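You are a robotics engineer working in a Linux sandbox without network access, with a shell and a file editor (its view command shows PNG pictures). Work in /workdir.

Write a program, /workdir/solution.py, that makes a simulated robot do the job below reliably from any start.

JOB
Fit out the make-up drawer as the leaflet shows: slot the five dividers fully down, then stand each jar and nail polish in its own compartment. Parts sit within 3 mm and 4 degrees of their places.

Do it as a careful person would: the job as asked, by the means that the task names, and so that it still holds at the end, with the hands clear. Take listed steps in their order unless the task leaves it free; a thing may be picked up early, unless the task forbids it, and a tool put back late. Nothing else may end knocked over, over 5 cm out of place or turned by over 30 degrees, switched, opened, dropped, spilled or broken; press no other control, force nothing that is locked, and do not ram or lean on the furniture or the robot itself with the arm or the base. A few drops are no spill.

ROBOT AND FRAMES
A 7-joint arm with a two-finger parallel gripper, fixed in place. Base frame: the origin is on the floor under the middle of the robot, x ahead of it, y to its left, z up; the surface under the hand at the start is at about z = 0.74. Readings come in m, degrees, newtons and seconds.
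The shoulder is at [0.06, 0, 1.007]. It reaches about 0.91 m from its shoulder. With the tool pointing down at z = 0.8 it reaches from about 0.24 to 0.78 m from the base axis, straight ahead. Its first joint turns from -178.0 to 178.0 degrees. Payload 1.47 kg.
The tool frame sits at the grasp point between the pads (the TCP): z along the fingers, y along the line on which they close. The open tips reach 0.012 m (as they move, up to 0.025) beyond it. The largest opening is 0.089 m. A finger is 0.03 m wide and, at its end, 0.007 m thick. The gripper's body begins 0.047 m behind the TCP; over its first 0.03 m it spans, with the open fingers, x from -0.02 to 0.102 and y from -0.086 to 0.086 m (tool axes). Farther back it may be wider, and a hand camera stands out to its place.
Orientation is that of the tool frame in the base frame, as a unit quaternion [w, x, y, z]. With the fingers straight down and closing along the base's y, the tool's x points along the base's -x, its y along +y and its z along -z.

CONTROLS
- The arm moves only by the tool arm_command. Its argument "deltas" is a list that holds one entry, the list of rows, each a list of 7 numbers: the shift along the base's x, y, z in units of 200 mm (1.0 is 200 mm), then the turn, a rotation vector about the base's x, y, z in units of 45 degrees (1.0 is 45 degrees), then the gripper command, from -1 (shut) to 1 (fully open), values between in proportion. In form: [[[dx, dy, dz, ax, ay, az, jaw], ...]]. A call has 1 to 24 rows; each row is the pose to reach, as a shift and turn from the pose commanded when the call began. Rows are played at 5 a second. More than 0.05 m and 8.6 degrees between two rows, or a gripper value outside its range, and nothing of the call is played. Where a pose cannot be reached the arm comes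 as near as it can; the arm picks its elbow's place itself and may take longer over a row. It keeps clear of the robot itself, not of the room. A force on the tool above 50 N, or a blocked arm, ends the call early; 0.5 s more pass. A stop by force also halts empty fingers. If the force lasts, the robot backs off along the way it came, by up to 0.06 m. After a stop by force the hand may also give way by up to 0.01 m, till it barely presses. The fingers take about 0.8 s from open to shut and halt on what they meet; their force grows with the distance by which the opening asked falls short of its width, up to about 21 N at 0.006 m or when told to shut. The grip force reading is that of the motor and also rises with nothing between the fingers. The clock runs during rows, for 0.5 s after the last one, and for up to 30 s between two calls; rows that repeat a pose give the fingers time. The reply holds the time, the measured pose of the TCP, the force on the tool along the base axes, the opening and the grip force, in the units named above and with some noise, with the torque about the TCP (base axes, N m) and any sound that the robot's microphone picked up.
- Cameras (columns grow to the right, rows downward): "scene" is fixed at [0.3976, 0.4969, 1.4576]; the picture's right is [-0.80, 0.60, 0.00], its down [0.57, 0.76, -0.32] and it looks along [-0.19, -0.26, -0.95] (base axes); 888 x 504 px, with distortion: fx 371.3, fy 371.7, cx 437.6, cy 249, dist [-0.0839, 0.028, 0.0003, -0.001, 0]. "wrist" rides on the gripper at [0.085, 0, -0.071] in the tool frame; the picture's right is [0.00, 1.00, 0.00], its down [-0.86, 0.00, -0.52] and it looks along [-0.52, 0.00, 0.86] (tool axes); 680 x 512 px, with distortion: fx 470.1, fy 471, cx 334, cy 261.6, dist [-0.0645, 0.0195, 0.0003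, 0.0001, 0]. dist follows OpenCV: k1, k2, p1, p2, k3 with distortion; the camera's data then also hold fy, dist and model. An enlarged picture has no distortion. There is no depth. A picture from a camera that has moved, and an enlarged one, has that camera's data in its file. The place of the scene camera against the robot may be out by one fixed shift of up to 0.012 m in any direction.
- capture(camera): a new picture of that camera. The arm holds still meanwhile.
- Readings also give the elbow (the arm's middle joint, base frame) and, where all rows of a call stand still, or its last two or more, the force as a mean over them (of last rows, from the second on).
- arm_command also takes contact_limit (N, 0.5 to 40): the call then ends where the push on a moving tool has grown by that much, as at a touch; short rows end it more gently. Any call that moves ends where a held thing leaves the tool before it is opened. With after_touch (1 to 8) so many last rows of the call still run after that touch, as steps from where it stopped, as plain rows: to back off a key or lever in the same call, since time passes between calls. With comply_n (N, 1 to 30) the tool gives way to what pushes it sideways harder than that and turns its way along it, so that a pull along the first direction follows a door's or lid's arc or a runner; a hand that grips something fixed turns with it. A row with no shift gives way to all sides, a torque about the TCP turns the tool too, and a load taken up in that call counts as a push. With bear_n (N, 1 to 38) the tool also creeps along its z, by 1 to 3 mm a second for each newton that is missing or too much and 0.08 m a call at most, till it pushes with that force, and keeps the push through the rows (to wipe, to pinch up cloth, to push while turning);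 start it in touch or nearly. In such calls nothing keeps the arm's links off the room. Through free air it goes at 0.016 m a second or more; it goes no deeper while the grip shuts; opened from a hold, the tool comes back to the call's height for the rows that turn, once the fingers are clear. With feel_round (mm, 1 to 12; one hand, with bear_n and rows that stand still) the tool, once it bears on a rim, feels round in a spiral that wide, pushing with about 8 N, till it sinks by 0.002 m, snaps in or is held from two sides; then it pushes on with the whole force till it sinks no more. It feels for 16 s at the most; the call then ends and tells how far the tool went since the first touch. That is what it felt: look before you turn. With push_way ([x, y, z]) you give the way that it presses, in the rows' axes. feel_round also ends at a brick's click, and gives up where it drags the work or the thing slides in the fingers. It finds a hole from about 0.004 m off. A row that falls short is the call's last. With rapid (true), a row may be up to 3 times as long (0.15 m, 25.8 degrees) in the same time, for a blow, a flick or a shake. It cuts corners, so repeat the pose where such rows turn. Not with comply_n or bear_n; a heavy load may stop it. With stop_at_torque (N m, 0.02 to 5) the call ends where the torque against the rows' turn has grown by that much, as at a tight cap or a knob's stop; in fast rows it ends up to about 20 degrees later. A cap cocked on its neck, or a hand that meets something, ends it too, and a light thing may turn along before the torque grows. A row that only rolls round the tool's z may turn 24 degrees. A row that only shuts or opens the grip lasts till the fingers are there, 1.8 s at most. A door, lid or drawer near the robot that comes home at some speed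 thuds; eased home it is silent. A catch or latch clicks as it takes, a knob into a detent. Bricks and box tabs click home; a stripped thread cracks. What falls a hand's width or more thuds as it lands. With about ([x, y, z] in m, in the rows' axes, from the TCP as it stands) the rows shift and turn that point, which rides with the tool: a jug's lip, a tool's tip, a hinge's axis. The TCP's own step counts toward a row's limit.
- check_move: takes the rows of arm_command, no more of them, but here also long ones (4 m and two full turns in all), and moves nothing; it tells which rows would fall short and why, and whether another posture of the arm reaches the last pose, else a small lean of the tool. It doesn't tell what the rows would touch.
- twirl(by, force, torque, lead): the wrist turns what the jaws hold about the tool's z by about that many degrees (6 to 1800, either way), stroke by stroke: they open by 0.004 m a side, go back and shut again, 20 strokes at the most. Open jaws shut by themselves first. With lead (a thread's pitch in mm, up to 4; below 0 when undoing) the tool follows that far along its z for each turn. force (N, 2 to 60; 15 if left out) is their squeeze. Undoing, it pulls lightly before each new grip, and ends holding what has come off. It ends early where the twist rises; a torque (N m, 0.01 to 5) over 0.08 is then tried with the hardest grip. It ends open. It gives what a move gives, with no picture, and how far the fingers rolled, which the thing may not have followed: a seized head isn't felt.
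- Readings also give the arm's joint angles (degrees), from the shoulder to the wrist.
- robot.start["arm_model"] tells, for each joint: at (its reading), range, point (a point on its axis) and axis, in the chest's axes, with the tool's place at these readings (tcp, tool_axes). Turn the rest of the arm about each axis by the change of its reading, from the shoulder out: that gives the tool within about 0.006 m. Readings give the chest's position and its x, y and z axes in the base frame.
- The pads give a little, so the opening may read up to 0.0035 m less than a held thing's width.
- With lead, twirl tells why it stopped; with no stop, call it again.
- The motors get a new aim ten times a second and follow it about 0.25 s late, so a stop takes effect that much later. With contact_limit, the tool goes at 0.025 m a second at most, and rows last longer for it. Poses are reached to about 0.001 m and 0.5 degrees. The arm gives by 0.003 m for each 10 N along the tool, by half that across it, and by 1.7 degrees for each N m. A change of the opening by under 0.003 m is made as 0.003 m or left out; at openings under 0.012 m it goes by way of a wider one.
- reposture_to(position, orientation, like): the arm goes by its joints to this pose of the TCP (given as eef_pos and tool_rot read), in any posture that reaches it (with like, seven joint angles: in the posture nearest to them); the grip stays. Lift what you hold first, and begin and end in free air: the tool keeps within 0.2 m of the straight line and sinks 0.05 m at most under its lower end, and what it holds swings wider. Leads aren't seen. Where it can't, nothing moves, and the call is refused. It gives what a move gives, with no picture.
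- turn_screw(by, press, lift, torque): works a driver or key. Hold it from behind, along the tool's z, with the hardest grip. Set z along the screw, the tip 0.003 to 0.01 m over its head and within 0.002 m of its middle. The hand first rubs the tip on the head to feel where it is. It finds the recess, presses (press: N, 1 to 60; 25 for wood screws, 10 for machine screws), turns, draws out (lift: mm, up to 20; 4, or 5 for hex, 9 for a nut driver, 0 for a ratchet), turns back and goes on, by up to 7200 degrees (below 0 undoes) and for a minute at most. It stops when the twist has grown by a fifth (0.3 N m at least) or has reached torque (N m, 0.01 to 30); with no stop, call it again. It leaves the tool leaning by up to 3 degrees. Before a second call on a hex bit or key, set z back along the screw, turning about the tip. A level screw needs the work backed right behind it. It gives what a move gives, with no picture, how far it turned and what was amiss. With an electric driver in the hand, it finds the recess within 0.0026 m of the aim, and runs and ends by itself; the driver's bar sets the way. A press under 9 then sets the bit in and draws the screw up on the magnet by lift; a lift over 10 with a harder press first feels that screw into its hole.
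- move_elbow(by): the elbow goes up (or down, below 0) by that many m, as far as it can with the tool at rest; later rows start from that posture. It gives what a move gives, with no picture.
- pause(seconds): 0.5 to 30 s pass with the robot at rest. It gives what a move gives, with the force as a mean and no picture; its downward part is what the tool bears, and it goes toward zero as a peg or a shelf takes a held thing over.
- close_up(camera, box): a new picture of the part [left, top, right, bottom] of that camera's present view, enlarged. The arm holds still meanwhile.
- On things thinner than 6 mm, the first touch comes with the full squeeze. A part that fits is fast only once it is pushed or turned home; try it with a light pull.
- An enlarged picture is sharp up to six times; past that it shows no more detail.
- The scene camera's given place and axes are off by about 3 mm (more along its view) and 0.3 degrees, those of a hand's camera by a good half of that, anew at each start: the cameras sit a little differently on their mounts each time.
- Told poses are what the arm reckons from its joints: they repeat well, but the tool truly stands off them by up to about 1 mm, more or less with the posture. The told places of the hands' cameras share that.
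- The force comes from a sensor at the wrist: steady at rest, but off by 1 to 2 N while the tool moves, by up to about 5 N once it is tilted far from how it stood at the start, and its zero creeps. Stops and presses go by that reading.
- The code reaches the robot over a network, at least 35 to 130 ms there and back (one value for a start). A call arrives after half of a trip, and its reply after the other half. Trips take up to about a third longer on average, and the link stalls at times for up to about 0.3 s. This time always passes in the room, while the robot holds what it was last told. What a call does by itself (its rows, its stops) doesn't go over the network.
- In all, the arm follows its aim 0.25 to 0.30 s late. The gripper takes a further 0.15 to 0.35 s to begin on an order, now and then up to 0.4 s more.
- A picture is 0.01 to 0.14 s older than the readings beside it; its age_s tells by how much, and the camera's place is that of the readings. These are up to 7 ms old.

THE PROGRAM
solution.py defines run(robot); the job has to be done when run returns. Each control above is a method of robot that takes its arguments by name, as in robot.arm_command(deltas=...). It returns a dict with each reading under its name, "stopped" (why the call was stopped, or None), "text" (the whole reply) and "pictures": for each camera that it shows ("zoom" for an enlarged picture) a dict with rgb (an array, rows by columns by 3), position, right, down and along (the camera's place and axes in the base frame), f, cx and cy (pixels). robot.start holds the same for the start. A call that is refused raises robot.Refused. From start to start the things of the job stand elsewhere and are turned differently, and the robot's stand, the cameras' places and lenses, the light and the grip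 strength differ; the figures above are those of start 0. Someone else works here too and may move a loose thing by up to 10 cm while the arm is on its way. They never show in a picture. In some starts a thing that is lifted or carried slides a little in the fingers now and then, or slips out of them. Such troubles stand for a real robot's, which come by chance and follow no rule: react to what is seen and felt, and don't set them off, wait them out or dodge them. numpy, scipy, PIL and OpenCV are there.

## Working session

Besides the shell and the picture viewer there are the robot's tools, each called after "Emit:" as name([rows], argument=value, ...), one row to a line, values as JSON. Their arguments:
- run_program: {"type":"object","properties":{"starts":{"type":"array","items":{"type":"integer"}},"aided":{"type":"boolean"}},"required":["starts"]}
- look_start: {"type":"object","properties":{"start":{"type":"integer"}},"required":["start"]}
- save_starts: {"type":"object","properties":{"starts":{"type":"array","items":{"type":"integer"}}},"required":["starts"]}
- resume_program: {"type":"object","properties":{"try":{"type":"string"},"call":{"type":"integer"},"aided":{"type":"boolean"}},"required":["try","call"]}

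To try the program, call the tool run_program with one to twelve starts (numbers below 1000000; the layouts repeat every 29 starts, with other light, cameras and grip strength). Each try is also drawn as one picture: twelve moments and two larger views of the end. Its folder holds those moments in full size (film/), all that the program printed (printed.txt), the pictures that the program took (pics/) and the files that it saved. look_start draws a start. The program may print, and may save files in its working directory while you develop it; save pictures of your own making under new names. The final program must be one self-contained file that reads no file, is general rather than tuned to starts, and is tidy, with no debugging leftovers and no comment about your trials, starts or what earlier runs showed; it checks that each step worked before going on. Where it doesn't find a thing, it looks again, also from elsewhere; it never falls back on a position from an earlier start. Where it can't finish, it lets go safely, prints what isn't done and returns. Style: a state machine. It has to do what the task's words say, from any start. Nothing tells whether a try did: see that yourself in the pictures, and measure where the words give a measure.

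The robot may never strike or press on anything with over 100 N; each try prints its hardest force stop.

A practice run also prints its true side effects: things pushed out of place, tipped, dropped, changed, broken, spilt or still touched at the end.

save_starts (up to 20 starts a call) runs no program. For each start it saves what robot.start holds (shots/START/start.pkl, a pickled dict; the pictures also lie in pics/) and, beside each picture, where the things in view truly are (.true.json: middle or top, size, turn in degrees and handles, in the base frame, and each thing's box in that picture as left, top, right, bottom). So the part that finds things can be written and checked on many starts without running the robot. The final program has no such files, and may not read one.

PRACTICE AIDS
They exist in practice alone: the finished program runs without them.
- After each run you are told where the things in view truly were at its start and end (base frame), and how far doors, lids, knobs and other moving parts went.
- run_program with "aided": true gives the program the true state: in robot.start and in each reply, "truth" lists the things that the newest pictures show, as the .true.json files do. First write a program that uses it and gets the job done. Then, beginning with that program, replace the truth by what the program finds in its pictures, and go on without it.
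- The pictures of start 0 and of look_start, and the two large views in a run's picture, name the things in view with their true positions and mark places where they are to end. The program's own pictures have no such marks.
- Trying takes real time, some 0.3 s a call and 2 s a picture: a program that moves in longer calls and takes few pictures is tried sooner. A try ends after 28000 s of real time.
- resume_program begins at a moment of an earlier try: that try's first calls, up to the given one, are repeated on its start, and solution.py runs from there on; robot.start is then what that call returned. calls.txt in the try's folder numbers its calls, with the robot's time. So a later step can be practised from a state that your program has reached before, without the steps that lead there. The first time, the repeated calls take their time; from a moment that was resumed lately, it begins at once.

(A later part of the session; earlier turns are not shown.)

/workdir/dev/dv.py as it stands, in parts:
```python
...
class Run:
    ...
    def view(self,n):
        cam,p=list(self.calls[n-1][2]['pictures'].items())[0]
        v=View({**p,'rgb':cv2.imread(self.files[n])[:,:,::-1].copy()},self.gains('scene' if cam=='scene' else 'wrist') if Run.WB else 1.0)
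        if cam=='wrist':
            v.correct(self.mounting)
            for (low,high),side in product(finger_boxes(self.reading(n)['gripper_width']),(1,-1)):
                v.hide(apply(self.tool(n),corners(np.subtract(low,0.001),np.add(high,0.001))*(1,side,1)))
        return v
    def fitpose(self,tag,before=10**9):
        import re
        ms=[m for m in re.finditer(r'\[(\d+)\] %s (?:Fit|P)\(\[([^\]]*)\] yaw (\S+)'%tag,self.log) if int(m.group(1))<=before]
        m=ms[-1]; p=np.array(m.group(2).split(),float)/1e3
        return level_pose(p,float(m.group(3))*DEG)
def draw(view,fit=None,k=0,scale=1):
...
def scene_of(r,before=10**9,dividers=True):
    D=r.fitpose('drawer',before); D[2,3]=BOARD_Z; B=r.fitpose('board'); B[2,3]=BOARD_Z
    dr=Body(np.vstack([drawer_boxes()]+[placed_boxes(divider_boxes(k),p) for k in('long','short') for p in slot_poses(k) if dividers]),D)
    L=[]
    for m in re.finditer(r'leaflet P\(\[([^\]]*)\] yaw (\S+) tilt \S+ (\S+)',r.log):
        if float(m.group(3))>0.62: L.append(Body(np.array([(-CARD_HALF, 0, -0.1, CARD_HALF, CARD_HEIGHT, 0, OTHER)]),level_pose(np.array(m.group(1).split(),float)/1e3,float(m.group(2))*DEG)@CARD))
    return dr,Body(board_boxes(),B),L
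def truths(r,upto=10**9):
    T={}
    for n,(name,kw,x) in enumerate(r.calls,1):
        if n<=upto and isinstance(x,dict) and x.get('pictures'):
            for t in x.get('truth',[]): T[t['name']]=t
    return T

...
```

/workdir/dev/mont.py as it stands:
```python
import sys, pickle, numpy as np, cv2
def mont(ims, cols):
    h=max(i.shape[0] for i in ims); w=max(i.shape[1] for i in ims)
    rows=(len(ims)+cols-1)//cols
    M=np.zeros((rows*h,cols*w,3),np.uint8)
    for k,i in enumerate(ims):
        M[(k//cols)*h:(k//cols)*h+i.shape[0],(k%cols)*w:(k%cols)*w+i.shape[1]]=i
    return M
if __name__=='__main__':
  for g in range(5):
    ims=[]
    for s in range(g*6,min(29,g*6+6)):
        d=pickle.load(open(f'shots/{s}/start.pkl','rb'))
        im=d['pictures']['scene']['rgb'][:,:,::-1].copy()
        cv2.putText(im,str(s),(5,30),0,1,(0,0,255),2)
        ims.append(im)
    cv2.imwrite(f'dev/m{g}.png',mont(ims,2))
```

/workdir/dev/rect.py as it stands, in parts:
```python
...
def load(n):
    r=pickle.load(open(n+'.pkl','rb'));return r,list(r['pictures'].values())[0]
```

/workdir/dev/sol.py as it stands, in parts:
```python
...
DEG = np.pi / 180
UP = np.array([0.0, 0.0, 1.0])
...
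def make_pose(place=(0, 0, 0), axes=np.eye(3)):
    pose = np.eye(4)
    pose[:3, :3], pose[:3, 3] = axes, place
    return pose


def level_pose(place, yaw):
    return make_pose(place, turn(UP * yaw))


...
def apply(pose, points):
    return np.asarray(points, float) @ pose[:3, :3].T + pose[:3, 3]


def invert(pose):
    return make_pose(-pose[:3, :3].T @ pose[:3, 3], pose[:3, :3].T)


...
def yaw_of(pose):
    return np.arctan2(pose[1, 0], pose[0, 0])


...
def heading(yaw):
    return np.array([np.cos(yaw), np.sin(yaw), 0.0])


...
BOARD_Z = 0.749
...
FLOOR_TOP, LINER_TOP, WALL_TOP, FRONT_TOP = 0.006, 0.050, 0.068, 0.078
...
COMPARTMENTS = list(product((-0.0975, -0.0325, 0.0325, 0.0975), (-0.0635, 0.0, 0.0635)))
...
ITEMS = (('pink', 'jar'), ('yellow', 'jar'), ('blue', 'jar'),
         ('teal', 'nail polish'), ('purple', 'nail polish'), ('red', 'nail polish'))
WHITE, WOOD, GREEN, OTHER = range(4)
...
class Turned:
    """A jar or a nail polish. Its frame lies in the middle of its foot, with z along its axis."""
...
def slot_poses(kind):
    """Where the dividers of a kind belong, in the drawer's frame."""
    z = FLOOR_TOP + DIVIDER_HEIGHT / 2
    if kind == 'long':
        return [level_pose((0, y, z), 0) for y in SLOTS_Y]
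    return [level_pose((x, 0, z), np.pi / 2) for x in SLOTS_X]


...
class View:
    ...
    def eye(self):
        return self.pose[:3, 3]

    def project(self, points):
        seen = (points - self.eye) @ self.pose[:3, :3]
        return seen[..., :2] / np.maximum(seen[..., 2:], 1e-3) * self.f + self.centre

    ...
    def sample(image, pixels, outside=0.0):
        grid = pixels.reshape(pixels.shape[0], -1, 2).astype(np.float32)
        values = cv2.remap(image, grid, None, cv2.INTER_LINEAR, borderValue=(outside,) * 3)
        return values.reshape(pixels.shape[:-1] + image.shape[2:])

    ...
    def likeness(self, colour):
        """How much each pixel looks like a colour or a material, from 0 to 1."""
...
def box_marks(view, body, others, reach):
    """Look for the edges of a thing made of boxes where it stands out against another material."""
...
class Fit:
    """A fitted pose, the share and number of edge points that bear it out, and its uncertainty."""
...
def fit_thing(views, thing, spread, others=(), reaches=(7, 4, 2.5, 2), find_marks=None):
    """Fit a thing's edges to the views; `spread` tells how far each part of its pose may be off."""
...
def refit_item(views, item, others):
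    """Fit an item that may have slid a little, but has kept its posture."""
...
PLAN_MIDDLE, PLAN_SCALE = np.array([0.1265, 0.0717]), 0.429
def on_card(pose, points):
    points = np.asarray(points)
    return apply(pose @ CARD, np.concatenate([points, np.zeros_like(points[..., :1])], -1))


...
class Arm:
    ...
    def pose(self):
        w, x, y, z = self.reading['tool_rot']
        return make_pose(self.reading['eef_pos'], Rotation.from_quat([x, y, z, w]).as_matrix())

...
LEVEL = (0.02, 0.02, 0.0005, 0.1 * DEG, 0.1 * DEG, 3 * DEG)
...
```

View /workdir/runs/031_start1/film.png

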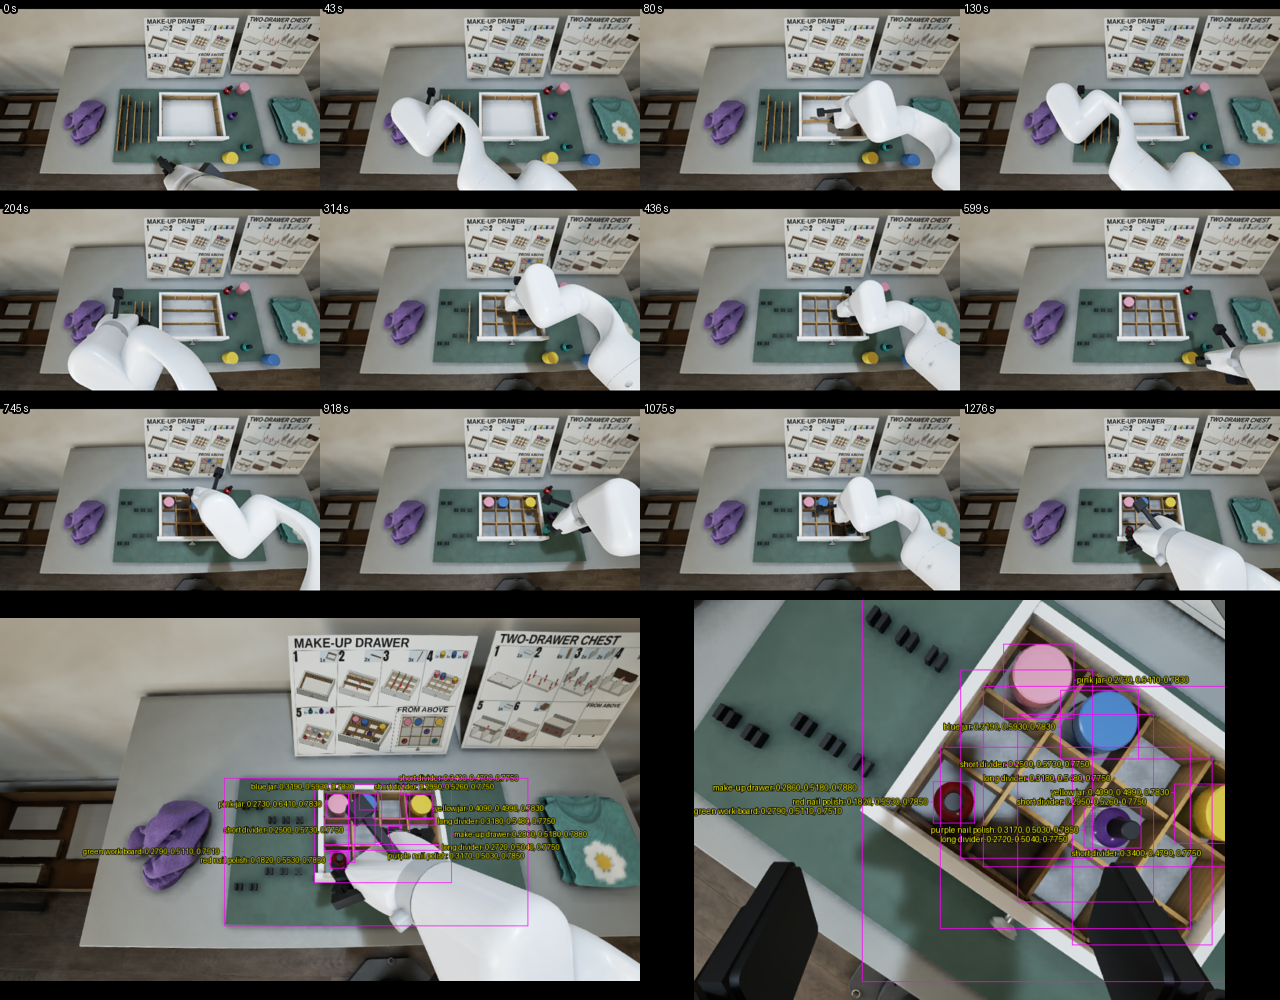

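View /workdir/runs/030_start368/pics/018_zoom.png

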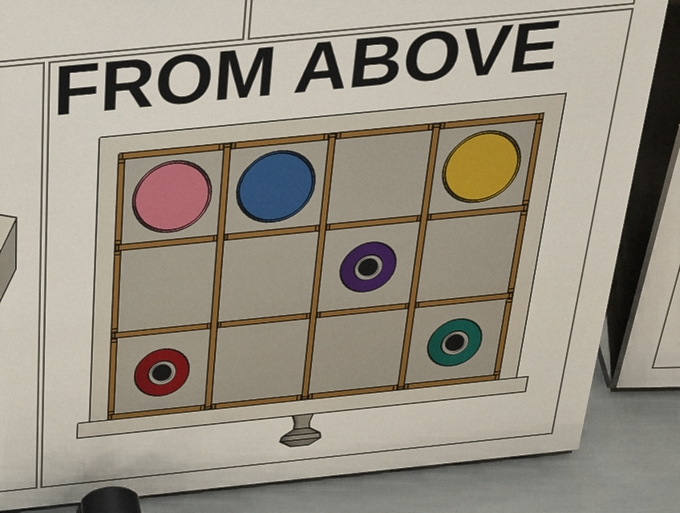

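```bash
cd /workdir; cat dev/dv.py | head -60; grep -n "placed" runs/030_start358/log.txt | cut -c1-220; python3 - <<'E'
import sys; sys.path.insert(0,'/workdir/dev')
from dv import *
r=Run('runs/030_start358'); T=truths(r)
for k in ('make-up drawer','red nail polish','long divider'): print(T.get(k))
E
```

```text
import sys,pickle,glob,json,os; sys.path.insert(0,'/workdir/dev')
from sol import *
from mont import mont
class Run:
    def __init__(self,d):
        self.d=d; self.start,self.calls=pickle.load(open(d+'/calls.pkl','rb')); self.log=open(d+'/log.txt').read()
        caps=[i for i,(n,k,r) in enumerate(self.calls) if isinstance(r,dict) and r['pictures']]
        files=sorted(f for f in glob.glob(d+'/pics/*.png') if not os.path.basename(f).startswith('000'))
        files.sort(key=lambda f:int(os.path.basename(f).split('_')[0]))
        self.files=dict(zip([c+1 for c in caps],files[len(files)-len(caps):]))
        import re
        m=re.search(r'mounting \[(.*)\]',self.log)
        self.mounting=np.array(m.group(1).split(),float)*[1e-3,1e-3,1e-3,DEG,DEG,DEG] if m else np.zeros(6)
    WB=True
    def gains(self,cam):
        g=self.__dict__.setdefault('_g',{})
        if cam not in g: g[cam]=white_balance({'rgb':cv2.imread([self.files[n] for n in sorted(self.files) if cam in self.files[n]][0])[:,:,::-1]})
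        return g[cam]
    def reading(self,n):
        k=n-1
        while not(isinstance(self.calls[k][2],dict) and 'eef_pos' in self.calls[k][2]): k-=1
        return self.calls[k][2]
    def tool(self,n):
        r=self.reading(n); w,x,y,z=r['tool_rot']; return make_pose(r['eef_pos'],Rotation.from_quat([x,y,z,w]).as_matrix())
    def truth(self,n): return self.calls[n-1][2].get('truth',[])
    def view(self,n):
        cam,p=list(self.calls[n-1][2]['pictures'].items())[0]
        v=View({**p,'rgb':cv2.imread(self.files[n])[:,:,::-1].copy()},self.gains('scene' if cam=='scene' else 'wrist') if Run.WB else 1.0)
        if cam=='wrist':
            v.correct(self.mounting)
            for (low,high),side in product(finger_boxes(self.reading(n)['gripper_width']),(1,-1)):
                v.hide(apply(self.tool(n),corners(np.subtract(low,0.001),np.add(high,0.001))*(1,side,1)))
        return v
    def fitpose(self,tag,before=10**9):
        import re
        ms=[m for m in re.finditer(r'\[(\d+)\] %s (?:Fit|P)\(\[([^\]]*)\] yaw (\S+)'%tag,self.log) if int(m.group(1))<=before]
        m=ms[-1]; p=np.array(m.group(2).split(),float)/1e3
        return level_pose(p,float(m.group(3))*DEG)
def draw(view,fit=None,k=0,scale=1):
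    im=view.rgb[:,:,::-1].astype(np.uint8).copy()
    im[view.hidden>0]//=2
    im=cv2.resize(im,None,fx=scale,fy=scale)
    for f in (fit if isinstance(fit,list) else [fit]):
      if f is not None:
        for m in f.marks:
            if m.view is view:
                for p,e in zip(m.pixels,m.misses(f.pose)):
                    cv2.circle(im,tuple(((p+.5)*scale-.5).round().astype(int)),1,(0,255,0) if abs(e)<1 else (0,0,255),-1)
    return im
import re
def scene_of(r,before=10**9,dividers=True):
    D=r.fitpose('drawer',before); D[2,3]=BOARD_Z; B=r.fitpose('board'); B[2,3]=BOARD_Z
    dr=Body(np.vstack([drawer_boxes()]+[placed_boxes(divider_boxes(k),p) for k in('long','short') for p in slot_poses(k) if dividers]),D)
    L=[]
    for m in re.finditer(r'leaflet P\(\[([^\]]*)\] yaw (\S+) tilt \S+ (\S+)',r.log):
        if float(m.group(3))>0.62: L.append(Body(np.array([(-CARD_HALF, 0, -0.1, CARD_HALF, CARD_HEIGHT, 0, OTHER)]),level_pose(np.array(m.group(1).split(),float)/1e3,float(m.group(2))*DEG)@CARD))
    return dr,Body(board_boxes(),B),L
def truths(r,upto=10**9):
    T={}
    for n,(name,kw,x) in enumerate(r.calls,1):
278:[357] placed pink jar Fit([213.5 607.9 755. ] yaw -41.83 tilt 0.00 sup 0.85 n 43 sig [0.09 0.08 0.05 0.02 0.02 0.02]) [0.0006 0.0004 0.    ]
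294:[386] placed yellow jar Fit([358.3 478.1 755. ] yaw -41.90 tilt 0.00 sup 0.90 n 47 sig [0.08 0.08 0.05 0.02 0.02 0.02]) [-0.0002  0.0001  0.    ]
311:[416] placed blue jar Fit([261.9 564.2 755. ] yaw -41.90 tilt 0.00 sup 0.90 n 38 sig [0.1  0.09 0.05 0.02 0.02 0.02]) [-0.0001  0.0002  0.    ]
327:[449] placed teal nail polish Fit([274.2 383.1 755. ] yaw -42.01 tilt 0.00 sup 0.90 n 42 sig [0.1  0.1  0.05 0.02 0.02 0.02]) [0.0007 0.0001 0.    ]
344:[485] placed purple nail polish Fit([268.3 474.2 755. ] yaw -41.84 tilt 0.00 sup 0.81 n 44 sig [0.09 0.11 0.05 0.02 0.02 0.02]) [0.0003 0.0007 0.    ]
360:[518] placed red nail polish Fit([130.1 513.5 755. ] yaw -41.90 tilt 0.00 sup 0.92 n 48 sig [0.09 0.09 0.05 0.02 0.02 0.02]) [0.0012 0.001  0.    ]
363:[522] placed pink jar Fit([213.5 607.9 755. ] yaw -41.84 tilt 0.00 sup 0.85 n 40 sig [0.1  0.09 0.05 0.02 0.02 0.02]) [0.0006 0.0004 0.    ]
365:[526] placed yellow jar Fit([358.  478.3 755. ] yaw -41.84 tilt 0.00 sup 0.90 n 46 sig [0.09 0.08 0.05 0.02 0.02 0.02]) [-0.0002  0.0001  0.    ]
367:[530] placed blue jar Fit([262.  564.1 755. ] yaw -41.89 tilt 0.00 sup 0.91 n 40 sig [0.1  0.09 0.05 0.02 0.02 0.02]) [-0.0002  0.0003  0.    ]
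369:[534] placed teal nail polish Fit([274.2 382.8 755. ] yaw -42.01 tilt 0.00 sup 0.93 n 45 sig [0.09 0.1  0.05 0.02 0.02 0.02]) [0.0008 0.0001 0.    ]
371:[538] placed purple nail polish Fit([268.6 474.5 755. ] yaw -41.86 tilt 0.00 sup 0.79 n 43 sig [0.1  0.11 0.05 0.02 0.02 0.02]) [-0.      0.0004  0.    ]
373:[542] placed red nail polish Fit([130.1 513.6 755. ] yaw -41.88 tilt 0.00 sup 0.93 n 48 sig [0.09 0.09 0.05 0.02 0.02 0.02]) [0.0012 0.001  0.    ]
{'name': 'make-up drawer', 'centre': [0.234, 0.488, 0.788], 'size': [0.304, 0.243, 0.078], 'yaw': -42.0, 'tilt': 0, 'foot_top_z': [0.749, 0.827]}
{'name': 'red nail polish', 'centre': [0.13, 0.515, 0.785], 'size': [0.036, 0.036, 0.061], 'yaw': 157.0, 'tilt': 0, 'foot_top_z': [0.755, 0.816]}
{'name': 'long divider', 'centre': [0.265, 0.52, 0.775], 'size': [0.263, 0.004, 0.04], 'yaw': 138.0, 'tilt': 0, 'foot_top_z': [0.755, 0.795]}
```

```bash
cd /workdir; cat > dev/ev2.py <<'E'
import sys; sys.path.insert(0,'/workdir/dev')
from dv import *
rows=[]
for no in sys.argv[1:]:
  for d in sorted(glob.glob('runs/%s_*'%no)):
    r=Run(d); T=truths(r)
    if 'make-up drawer' not in T or 'inspect' not in r.log: continue
    D=r.fitpose('drawer'); yaw=yaw_of(D)
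    last=[x for n,k,x in r.calls if isinstance(x,dict) and x.get('truth')]
    div=max((x['truth'] for x in last[-6:]),key=lambda t:sum('divider' in q['name'] for q in t))
    cs=[np.array(T['make-up drawer']['centre'])+0.0125*heading(yaw+np.pi/2)]
    D0=level_pose((cs[0][0],cs[0][1],BOARD_Z),yaw)
    ds=[]
    for q in div:
        if 'divider' in q['name']:
            p=apply(invert(D0),q['centre']); s=min((s[:3,3] for s in slot_poses(q['name'].split()[0])),key=lambda s:np.linalg.norm(s-p)); ds.append(p-s)
    off=np.sum(ds,0)/(len(ds)+1); D=D0@make_pose((off[0],off[1],0))
    for c,k in ITEMS:
        t=T.get(c+' '+k); m=re.findall(r'placed %s %s Fit.*\) \[(.*)\]'%(c,k),r.log)
        if t and m:
            p=apply(invert(D),t['centre']); e=min((p[:2]-q for q in np.array(COMPARTMENTS)),key=np.linalg.norm)
            rows.append((d,c,k,e*1e3,np.array(m[-1].split(),float)[:2]*1e3,np.array(ds)*1e3))
E_=np.array([x[3] for x in rows]); M=np.array([x[4] for x in rows]); C=np.array([x[1] for x in rows])
print(len(rows),'true norm pct',np.percentile(np.linalg.norm(E_,axis=1),[50,90,99,100]).round(2),'own',np.percentile(np.linalg.norm(M,axis=1),[50,90,99,100]).round(2))
for c,_ in ITEMS: print(c,'true mean',E_[C==c].mean(0).round(2),'sd',E_[C==c].std(0).round(2),'diff mean',(E_-M)[C==c].mean(0).round(2),'sd',(E_-M)[C==c].std(0).round(2))
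for i in np.argsort(-np.linalg.norm(E_,axis=1))[:8]: print(rows[i][:2],rows[i][3].round(1),rows[i][4])
A=np.vstack([x[5] for x in rows if len(x[5])]); print('dividers',A.mean(0).round(2),A.std(0).round(2),abs(A).max(0).round(1))
E
python3 dev/ev2.py 021 022 023 025 030 031
```

```text
294 true norm pct [0.9  1.65 2.22 2.8 ] own [0.85 1.49 1.81 2.02]
pink true mean [-0.26  0.26] sd [0.74 0.74] diff mean [0.17 0.14] sd [0.47 0.41]
yellow true mean [-0.03  0.3 ] sd [0.69 0.72] diff mean [-0.01  0.03] sd [0.34 0.45]
blue true mean [0.33 0.25] sd [0.85 0.64] diff mean [0.53 0.07] sd [0.57 0.33]
teal true mean [-0.43  0.08] sd [0.57 0.83] diff mean [-0.23 -0.08] sd [0.37 0.41]
purple true mean [-0.07 -0.13] sd [0.66 0.69] diff mean [-0.06  0.11] sd [0.43 0.39]
red true mean [-0.08  0.09] sd [0.77 0.97] diff mean [-0.02  0.07] sd [0.37 0.34]
('runs/023_start328', 'blue') [2.  1.9] [1.1 1.7]
('runs/023_start328', 'teal') [-0.3 -2.3] [-0.2 -1.6]
('runs/022_start316', 'red') [ 1.7 -1.4] [ 1.2 -1.3]
('runs/021_start298', 'blue') [ 2.2 -0.5] [ 1.5 -0.3]
('runs/022_start315', 'teal') [-2.1 -0.1] [-1.5  0.5]
('runs/030_start367', 'blue') [1.4 1.6] [0.1 1.5]
('runs/030_start368', 'red') [-0.7  1.9] [-0.4  1.5]
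('runs/021_start298', 'red') [-1.8  1. ] [-1.3  0. ]
dividers [-0.1  -0.12  0.  ] [0.53 0.46 0.  ] [1.7 1.5 0. ]
```

```bash
cd /workdir; cat > dev/g1.py <<'E'
import sys; sys.path.insert(0,'/workdir/dev')
from dv import *
out=[];ims=[]
for d in sorted(glob.glob('runs/030_*')):
    r=Run(d); n=[n for n in r.files if 'zoom' in r.files[n]][0]
    wide=r.view(n-1); z=r.view(n); z.pose=wide.pose@invert(wide.told)@z.told
    m=re.search(r'leaflet P\(\[([^\]]*)\] yaw (\S+)',r.log); P=level_pose(np.array(m.group(1).split(),float)/1e3,float(m.group(2))*DEG)
    S=4000; xs=(np.arange(1400)-700)/S; ys=-(np.arange(1100)-550)/S
    g=np.stack(np.meshgrid(xs,ys),-1)
    px=z.project(on_card(P,PLAN_MIDDLE+PLAN_SCALE*g))
    im=z.sample(z.rgb,px); wood=z.sample(z.likeness(WOOD),px)
    # centre lines of the wood strips
    pts=[];ref=[]
    def line(axis,at,along):
        i=int(round(700+at*S)) if axis==0 else int(round(550-at*S))
        j=int(round(550-along*S)) if axis==0 else int(round(700+along*S))
        prof=(wood[j-20:j+20,max(i-50,0):i+50].mean(0) if axis==0 else wood[i-50:i+50,j-20:j+20].mean(1))
        if prof.max()<.4: return None
        c=(prof*np.arange(len(prof))).sum()/prof.sum()+i-50
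        return np.array([(c-700)/S,along]) if axis==0 else np.array([along,-(c-550)/S])
    L=[(0,x,y) for x in (-.13,-.065,0,.065,.13) for y in (-.0635,0,.0635)]+[(1,y,x) for y in (-.095,-.032,.032,.095) for x in (-.0975,-.0325,.0325,.0975)]
    L=[(a,at,line(a,at,al)) for a,at,al in L]; L=[l for l in L if l[2] is not None]
    def H(h,p):
        q=(np.eye(3)+np.append(h,0).reshape(3,3))@np.append(p,1); return q[:2]/q[2]
    s=least_squares(lambda h:[(H(h,p)[a]-at)*1e3 for a,at,p in L],np.zeros(8),loss='soft_l1',f_scale=.3)
    row=[]
    for c,k in ITEMS:
        like=z.sample(z.likeness(c),px); mask=(like>.5).astype(np.uint8)
        mask=cv2.morphologyEx(mask,cv2.MORPH_OPEN,np.ones((9,9),np.uint8))
        cs=cv2.findContours(mask,cv2.RETR_EXTERNAL,cv2.CHAIN_APPROX_NONE)[0]
        (u,v),_,_=cv2.fitEllipse(max(cs,key=cv2.contourArea)); row.append(H(s.x,np.array([(u-700)/S,-(v-550)/S]))*1e3)
    out.append(row); print(d,len(L),np.sqrt(np.mean(s.fun**2)).round(2),np.round(row,1).tolist()); ims.append(im)
print(np.median(out,0).round(2)); cv2.imwrite('dev/m0.png',ims[0][:,:,::-1].astype(np.uint8))
E
python3 dev/g1.py
```

```text
runs/030_start358 31 1.77 [[-97.4, 63.9], [97.8, 64.0], [-32.4, 63.9], [97.7, -64.2], [32.7, -0.1], [-97.3, -64.1]]
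runs/030_start359 31 1.94 [[-97.4, 63.9], [97.8, 64.1], [-32.4, 64.0], [97.7, -64.1], [32.7, -0.1], [-97.4, -64.2]]
runs/030_start360 31 1.83 [[-97.4, 63.9], [97.9, 63.9], [-32.4, 63.9], [97.6, -64.2], [32.6, -0.1], [-97.3, -64.1]]
runs/030_start361 31 1.91 [[-97.4, 63.9], [97.8, 64.0], [-32.5, 64.0], [97.6, -64.2], [32.5, -0.1], [-97.4, -64.1]]
runs/030_start362 31 1.89 [[-97.4, 63.9], [97.9, 64.0], [-32.4, 64.0], [97.6, -64.2], [32.6, -0.1], [-97.4, -64.1]]
runs/030_start363 31 1.92 [[-97.4, 63.9], [97.8, 64.0], [-32.4, 64.0], [97.7, -64.2], [32.7, -0.0], [-97.4, -64.2]]
runs/030_start364 31 1.91 [[-97.4, 63.9], [97.6, 64.2], [-32.3, 63.9], [97.6, -64.1], [32.7, -0.1], [-97.4, -64.1]]
runs/030_start365 31 1.83 [[-97.4, 63.9], [97.8, 64.1], [-32.3, 64.0], [97.6, -64.2], [32.6, -0.1], [-97.3, -64.1]]
runs/030_start366 31 1.9 [[-97.4, 63.9], [97.9, 64.1], [-32.4, 64.0], [97.6, -64.1], [32.6, -0.1], [-97.3, -64.2]]
runs/030_start367 31 1.96 [[-97.4, 63.9], [97.8, 64.2], [-32.4, 64.0], [97.6, -64.2], [32.6, -0.1], [-97.4, -64.2]]
runs/030_start368 31 1.88 [[-97.4, 64.0], [97.8, 64.1], [-32.4, 64.0], [97.7, -64.2], [32.6, -0.1], [-97.4, -64.1]]
runs/030_start369 31 1.77 [[-97.4, 63.9], [97.9, 64.1], [-32.4, 63.9], [97.6, -64.2], [32.6, -0.1], [-97.4, -64.2]]
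[[-97.39  63.91]
 [ 97.82  64.09]
 [-32.39  63.97]
 [ 97.64 -64.18]
 [ 32.62  -0.12]
 [-97.36 -64.14]]
```

```bash
cd /workdir; sed -i 's/^print(np.median/print([(a,at,round(f,1)) for (a,at,_),f in zip(L,s.fun.tolist())])\nprint(np.median/' dev/g1.py; python3 dev/g1.py | tail -7
```

```text
[(0, -0.13, 0.1), (0, -0.13, 0.0), (0, -0.13, -0.0), (0, -0.065, -0.0), (0, -0.065, -0.1), (0, -0.065, -0.0), (0, 0, -0.1), (0, 0, -0.0), (0, 0, -0.0), (0, 0.065, -0.1), (0, 0.065, 0.0), (0, 0.065, 3.8), (0, 0.13, 0.0), (0, 0.13, 0.2), (0, 0.13, -5.9), (1, -0.095, 0.0), (1, -0.095, 0.0), (1, -0.095, -0.0), (1, -0.095, -0.0), (1, -0.032, 0.0), (1, -0.032, 0.0), (1, -0.032, -0.0), (1, -0.032, -0.0), (1, 0.032, -0.1), (1, 0.032, -0.1), (1, 0.032, -0.1), (1, 0.032, 3.2), (1, 0.095, 0.0), (1, 0.095, 0.1), (1, 0.095, 0.1), (1, 0.095, -6.1)]
[[-97.39  63.91]
 [ 97.82  64.09]
 [-32.39  63.97]
 [ 97.64 -64.18]
 [ 32.62  -0.12]
 [-97.36 -64.14]]
```

View /workdir/dev/m0.png

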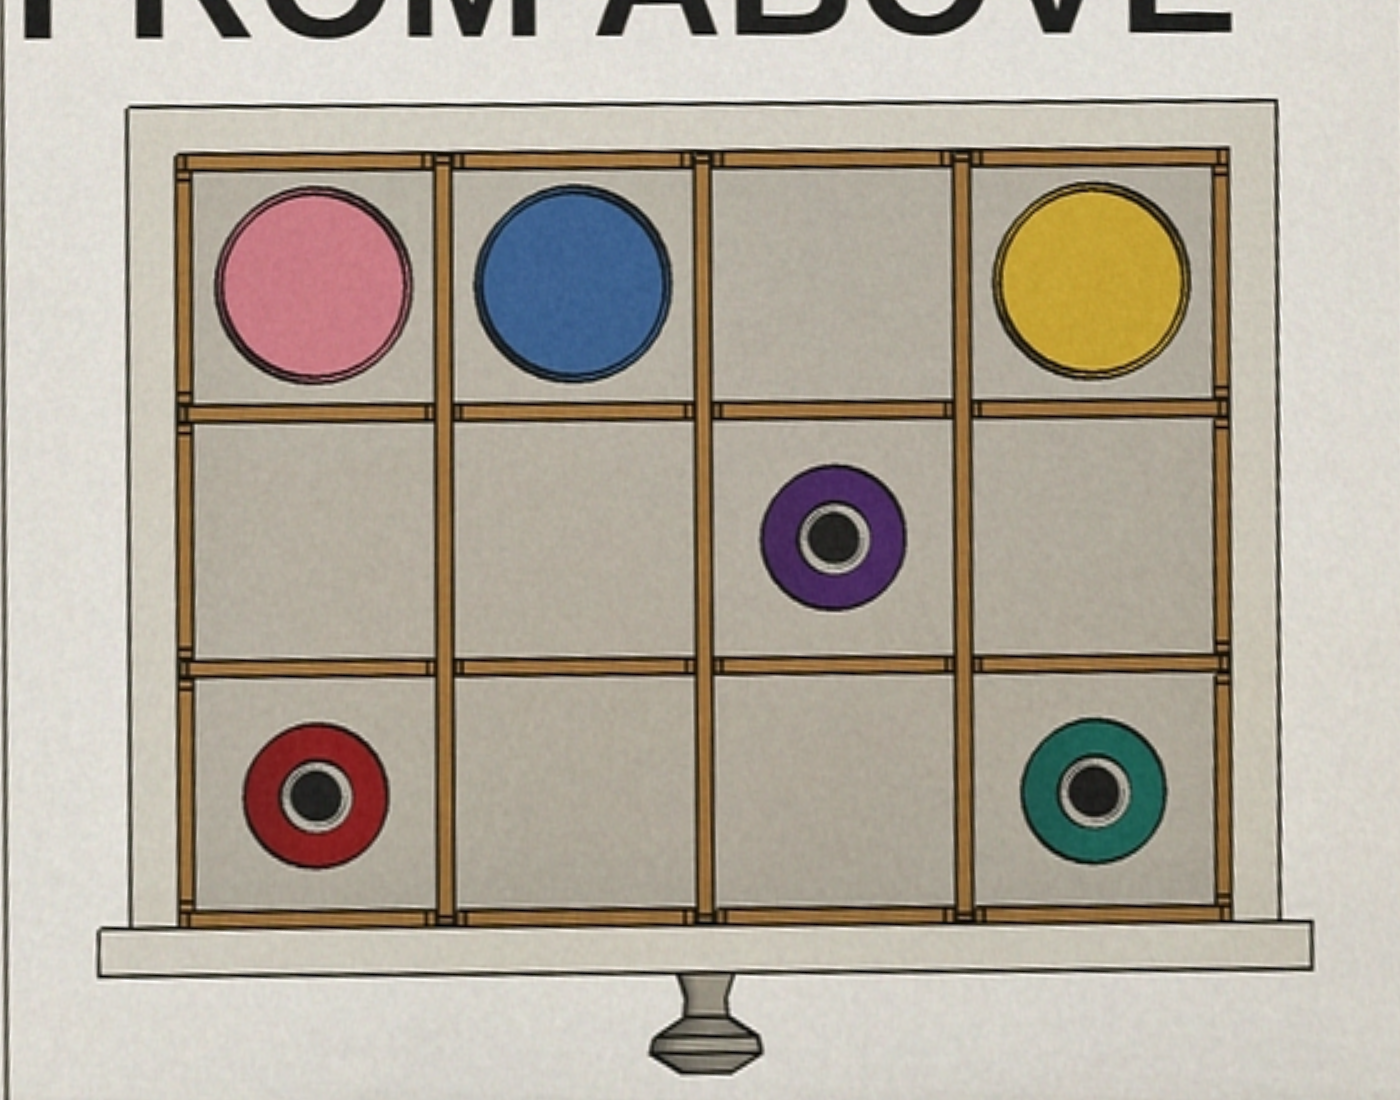

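```bash
cd /workdir; cat > dev/g2.py <<'E'
import sys; sys.path.insert(0,'/workdir/dev')
from dv import *
import pickle
cases=[]
for no in ('021','022','023','025','030','031'):
  for d in sorted(glob.glob('runs/%s_*'%no)):
    r=Run(d); T=truths(r)
    if 'make-up drawer' not in T or 'inspect' not in r.log: continue
    D=r.fitpose('drawer'); yaw=yaw_of(D)
    last=[x for n,k,x in r.calls if isinstance(x,dict) and x.get('truth')]
    div=max((x['truth'] for x in last[-6:]),key=lambda t:sum('divider' in q['name'] for q in t))
    c0=np.array(T['make-up drawer']['centre'])+0.0125*heading(yaw+np.pi/2)
    D0=level_pose((c0[0],c0[1],BOARD_Z),yaw); ds=[]
    for q in div:
        if 'divider' in q['name']:
            p=apply(invert(D0),q['centre']); s=min((s[:3,3] for s in slot_poses(q['name'].split()[0])),key=lambda s:np.linalg.norm(s-p)); ds.append(p-s)
    off=np.sum(ds,0)/(len(ds)+1); D=D0@make_pose((off[0],off[1],0))
    for c,k in ITEMS:
        t=T.get(c+' '+k); m=re.findall(r'\[(\d+)\] placed %s %s Fit.*\) \[(.*)\]'%(c,k),r.log)
        if t and m:
            cases.append((d,int(m[-1][0]),c,k,apply(invert(D),t['centre'])[:2],np.array(m[-1][1].split(),float)[:2]))
pickle.dump(cases,open('dev/placed.pkl','wb'))
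ims=[]
bad=[]
for d,n,c,k,p,own in cases:
    q=np.array(min(COMPARTMENTS,key=lambda q:np.linalg.norm(p-q)))
    if c=='blue': bad.append(((p-q-own)*1e3,d,n,c,k,q))
print([b[0].round(1).tolist() for b in bad])
for e,d,n,c,k,q in sorted(bad,key=lambda b:-np.linalg.norm(b[0]))[:6]:
    r=Run(d); v=r.view(n); dr,b,L=scene_of(r,n)
    fit=refit_item([v],Turned(c,k,dr.pose@make_pose((*q,FLOOR_TOP))),[dr,b])
    u=v.project(apply(fit.pose,UP*.055)).astype(int); im=draw(v,fit,scale=3)
    ims.append(im[3*(u[1]-75):3*(u[1]+75),3*(u[0]-75):3*(u[0]+75)]); print(d,e)
cv2.imwrite('dev/m0.png',np.vstack([np.hstack(ims[:3]),np.hstack(ims[3:])]))
E
python3 dev/g2.py
```

```text
[[0.2, 0.5], [0.2, -0.0], [-0.1, 0.4], [1.0, 0.3], [0.8, -0.1], [0.7, -0.2], [0.4, -0.0], [1.5, -0.0], [0.8, -0.1], [-1.1, 0.2], [-0.8, 0.2], [1.1, -0.6], [1.1, -0.2], [1.0, 0.1], [0.6, 0.3], [0.6, -0.5], [1.2, -0.1], [0.4, 0.4], [1.1, 0.4], [1.0, -0.4], [0.1, 1.1], [0.7, 0.6], [0.9, 0.2], [1.1, 0.1], [-0.1, 0.0], [0.6, 0.3], [0.3, 0.1], [0.8, -0.4], [-0.7, -0.0], [0.8, 0.3], [0.6, 0.1], [0.9, 0.1], [0.2, 0.2], [1.1, -0.2], [0.9, 0.3], [-0.4, 0.1], [0.2, 0.2], [0.7, -0.4], [0.2, 0.5], [-0.7, 0.2], [0.7, -0.3], [0.3, 0.2], [1.3, 0.1], [0.6, 0.5], [1.2, -0.7], [0.9, 0.2], [0.4, 0.2], [0.0, -0.1], [0.5, -0.1]]
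runs/021_start301 [ 1.51101243 -0.03968096]
runs/030_start369 [ 1.18974967 -0.72638015]
runs/030_start367 [1.2722676 0.0695424]
runs/021_start306 [ 1.08550641 -0.64655924]
runs/022_start315 [ 1.23015673 -0.11614238]
runs/022_start317 [1.11325048 0.37812331]
```

View /workdir/dev/m0.png

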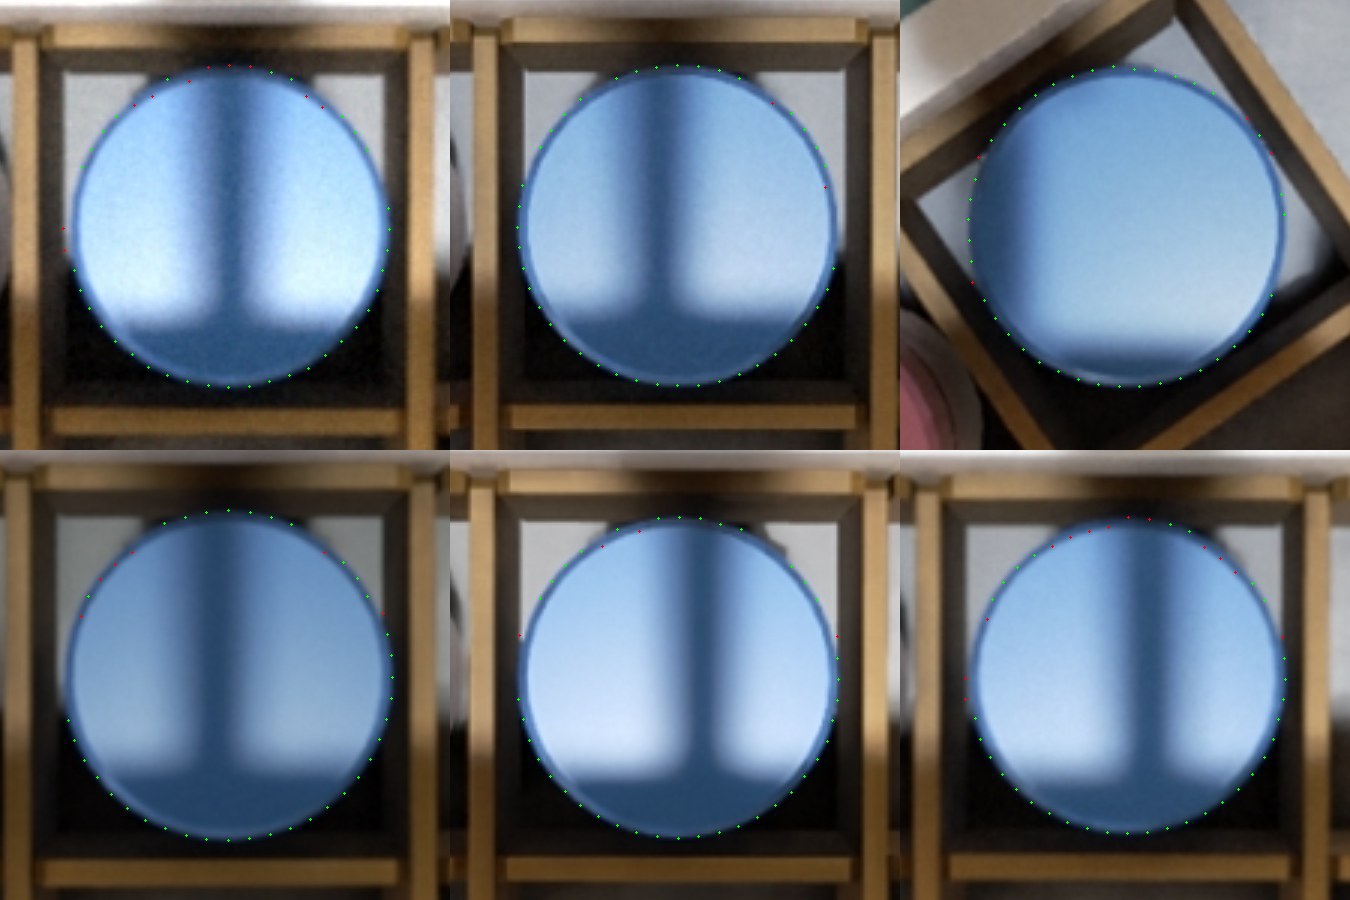

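```bash
cd /workdir; cat > dev/g3.py <<'E'
import sys; sys.path.insert(0,'/workdir/dev')
from dv import *
cases=pickle.load(open('dev/placed.pkl','rb'))
from collections import defaultdict
by=defaultdict(list)
for c in cases: by[c[0]].append(c)
rows=[]
for d,cs in by.items():
    if len(cs)<6: continue
    r=Run(d); Ds=[r.fitpose('drawer',c[1]) for c in cs]
    M=level_pose(np.mean([D[:3,3] for D in Ds],0),np.mean([yaw_of(D) for D in Ds]))
    row=[]
    for (d_,n,c,k,p,own),D in zip(cs,Ds):
        q=np.array(min(COMPARTMENTS,key=lambda q:np.linalg.norm(p-q)))
        row.append(np.r_[(apply(invert(M)@D,(*q,0))[:2]-q)*1e3,(p-q-own)*1e3])
    rows.append(row)
rows=np.array(rows)
for i,(c,_) in enumerate(ITEMS): print(c,'drawer dev',rows[:,i,:2].mean(0).round(2),rows[:,i,:2].std(0).round(2),'diff',rows[:,i,2:].mean(0).round(2),'corr',np.corrcoef(rows[:,i,0],rows[:,i,2])[0,1].round(2))
print(rows[:,2].round(1)[:,[0,2]].tolist())
E
python3 dev/g3.py
```

```text
pink drawer dev [ 0.03 -0.04] [0.23 0.3 ] diff [0.17 0.14] corr 0.4
yellow drawer dev [-0.1  -0.13] [0.22 0.25] diff [-0.01  0.03] corr 0.17
blue drawer dev [ 0.37 -0.2 ] [0.51 0.21] diff [0.53 0.07] corr 0.81
teal drawer dev [-0.23 -0.01] [0.29 0.23] diff [-0.23 -0.08] corr 0.22
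purple drawer dev [-0.1   0.03] [0.27 0.25] diff [-0.06  0.11] corr 0.51
red drawer dev [-0.03  0.17] [0.3  0.24] diff [-0.02  0.07] corr 0.28
[[-0.2, 0.2], [0.6, 0.2], [-0.1, -0.1], [0.9, 1.0], [0.8, 0.8], [0.9, 0.7], [0.6, 0.4], [1.0, 1.5], [0.9, 0.8], [-0.6, -1.1], [-0.9, -0.8], [1.0, 1.1], [0.8, 1.1], [1.0, 1.0], [0.1, 0.6], [0.3, 0.6], [0.8, 1.2], [0.3, 0.4], [1.2, 1.1], [0.5, 1.0], [-0.1, 0.1], [0.9, 0.7], [0.5, 0.9], [0.6, 1.1], [0.4, -0.1], [1.0, 0.6], [-0.3, 0.3], [0.5, 0.8], [-0.9, -0.7], [0.6, 0.8], [0.5, 0.6], [0.8, 0.9], [0.1, 0.2], [0.7, 1.1], [0.9, 0.9], [-0.2, -0.4], [-0.1, 0.2], [0.5, 0.7], [0.1, 0.2], [-0.4, -0.7], [0.6, 0.7], [0.1, 0.3], [-0.1, 1.3], [0.7, 0.6], [0.7, 1.2], [0.2, 0.9], [0.3, 0.4], [-0.5, 0.0], [0.1, 0.5]]
```

```bash
cd /workdir; cat > dev/g4.py <<'E'
import sys; sys.path.insert(0,'/workdir/dev')
from dv import *
cases=pickle.load(open('dev/placed.pkl','rb'))
ims=[]
for d,n,c,k,p,own in cases:
    if c=='blue' and d in ('runs/021_start301','runs/022_start315'):
        r=Run(d); v=r.view(n); dr,b,L=scene_of(r,n)
        items=[Turned(c2,k2,dr.pose@make_pose((*p2,FLOOR_TOP))) for d2,n2,c2,k2,p2,o2 in cases if d2==d]
        fit=fit_thing([v],dr,LEVEL,[b,*L,*items]); print(fit.support,fit.count,fit.sigma[:2]*1e3)
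        ims.append(draw(v,fit,scale=1.6))
cv2.imwrite('dev/m0.png',np.vstack(ims))
E
python3 dev/g4.py
```

```text
0.8428571428571429 118 [0.07906299 0.0789145 ]
0.8450704225352113 120 [0.07789901 0.07629612]
```

View /workdir/dev/m0.png

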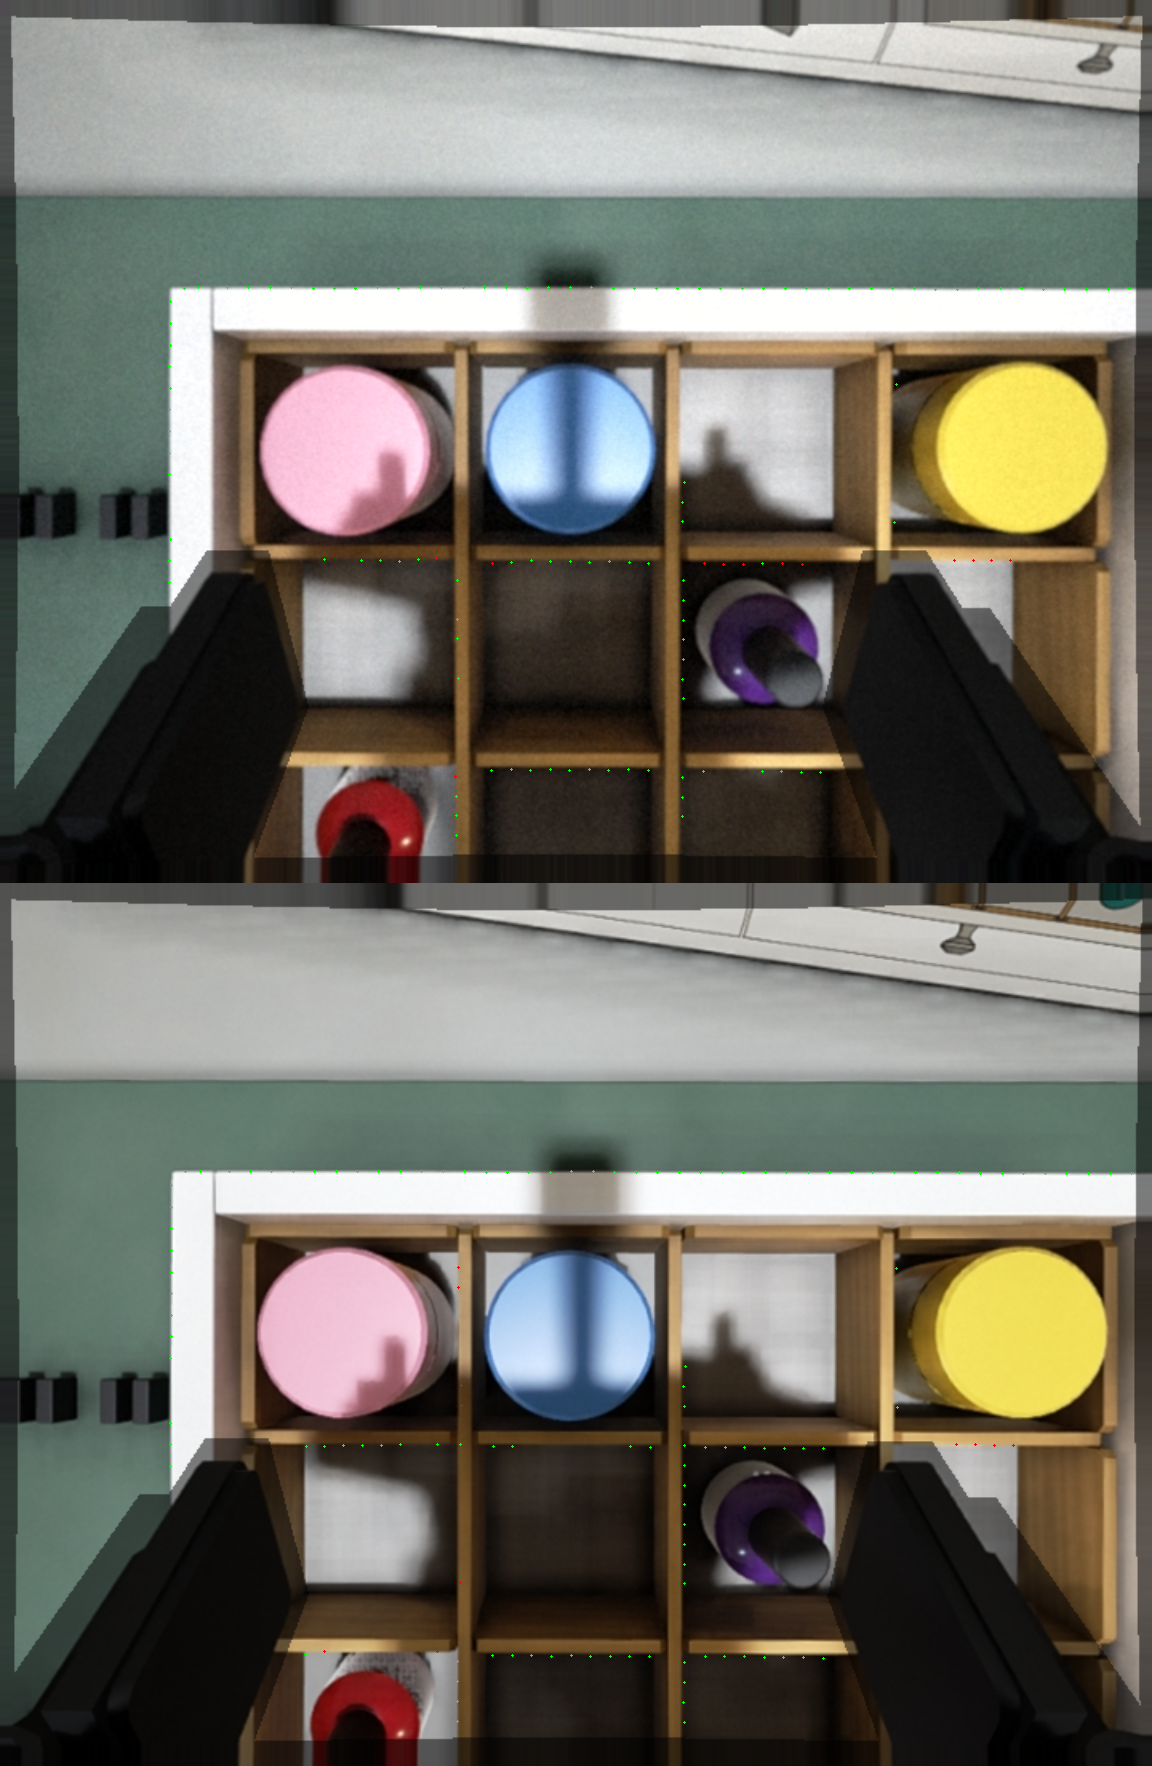

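```bash
cd /workdir; cat > dev/g5.py <<'E'
import sys; sys.path.insert(0,'/workdir/dev')
from dv import *
import sol
from multiprocessing import Pool
cases=pickle.load(open('dev/placed.pkl','rb'))
def marks_w(w):
    def f(view,body,others,reach):
        m=box_marks(view,body,others,reach)
        m.weights=m.weights*np.where(m.points[:,2]<0.055,np.where((abs(m.points[:,0])<0.133)&(abs(m.points[:,1])<0.098),w,1),1)
        return m
    return f
def one(d):
    r=Run(d); out=[]; cs=[c for c in cases if c[0]==d]
    for _,n,c,k,p,own in cs:
        v=r.view(n); dr,b,L=scene_of(r,n-1)
        items={c2:Turned(c2,k2,dr.pose@make_pose((*p2,FLOOR_TOP))) for d2,n2,c2,k2,p2,o2 in cs}
        it=refit_item([v],items[c],[dr,b]); row=[]
        for w in (1,.5,.25,.1):
            fit=fit_thing([v],dr,LEVEL,[b,*L,*items.values()],find_marks=marks_w(w))
            D=level_pose((*fit.pose[:2,3],BOARD_Z),yaw_of(fit.pose))
            row.append([*((p-apply(invert(D),it.pose[:3,3])[:2])*1e3),fit.support])
        out.append((c,row))
    return out
if __name__=='__main__':
    with Pool(4) as P: res=sum(P.map(one,sorted({c[0] for c in cases})),[])
    C=np.array([r[0] for r in res]); A=np.array([r[1] for r in res])
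    for j in range(A.shape[1]):
        print('variant',j,'rms',np.sqrt((A[:,j,:2]**2).mean(0)).round(2),'max',np.linalg.norm(A[:,j,:2],axis=1).max().round(2),'min sup',A[:,j,2].min().round(2))
        print('   ',*['%s %s %s'%(c[:2],A[C==c,j,:2].mean(0).round(2),A[C==c,j,:2].std(0).round(2)) for c,_ in ITEMS])
E
nproc; time OMP_NUM_THREADS=1 python3 dev/g5.py
```

```text
2
variant 0 rms [0.5  0.41] max 1.69 min sup 0.6
    pi [0.17 0.15] [0.48 0.42] ye [-0.01  0.03] [0.35 0.46] bl [0.54 0.08] [0.57 0.34] te [-0.23 -0.08] [0.38 0.42] pu [-0.06  0.11] [0.42 0.39] re [-0.02  0.07] [0.36 0.34]
variant 1 rms [0.48 0.4 ] max 1.68 min sup 0.59
    pi [0.19 0.19] [0.46 0.41] ye [-0.    0.03] [0.35 0.45] bl [0.49 0.14] [0.48 0.32] te [-0.26 -0.14] [0.38 0.43] pu [-0.08  0.07] [0.43 0.34] re [-0.02  0.04] [0.37 0.35]
variant 2 rms [0.46 0.41] max 1.69 min sup 0.6
    pi [0.18 0.24] [0.46 0.41] ye [0.   0.03] [0.35 0.45] bl [0.38 0.21] [0.4  0.32] te [-0.27 -0.17] [0.38 0.44] pu [-0.1   0.05] [0.45 0.31] re [-0.02  0.01] [0.37 0.36]
variant 3 rms [0.44 0.43] max 1.69 min sup 0.59
    pi [0.15 0.27] [0.47 0.42] ye [0.   0.03] [0.36 0.45] bl [0.24 0.27] [0.39 0.34] te [-0.27 -0.2 ] [0.4  0.44] pu [-0.12  0.03] [0.45 0.3 ] re [-0.06 -0.03] [0.39 0.36]
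real	3m24.575s
user	6m29.880s
sys	0m7.053s
```

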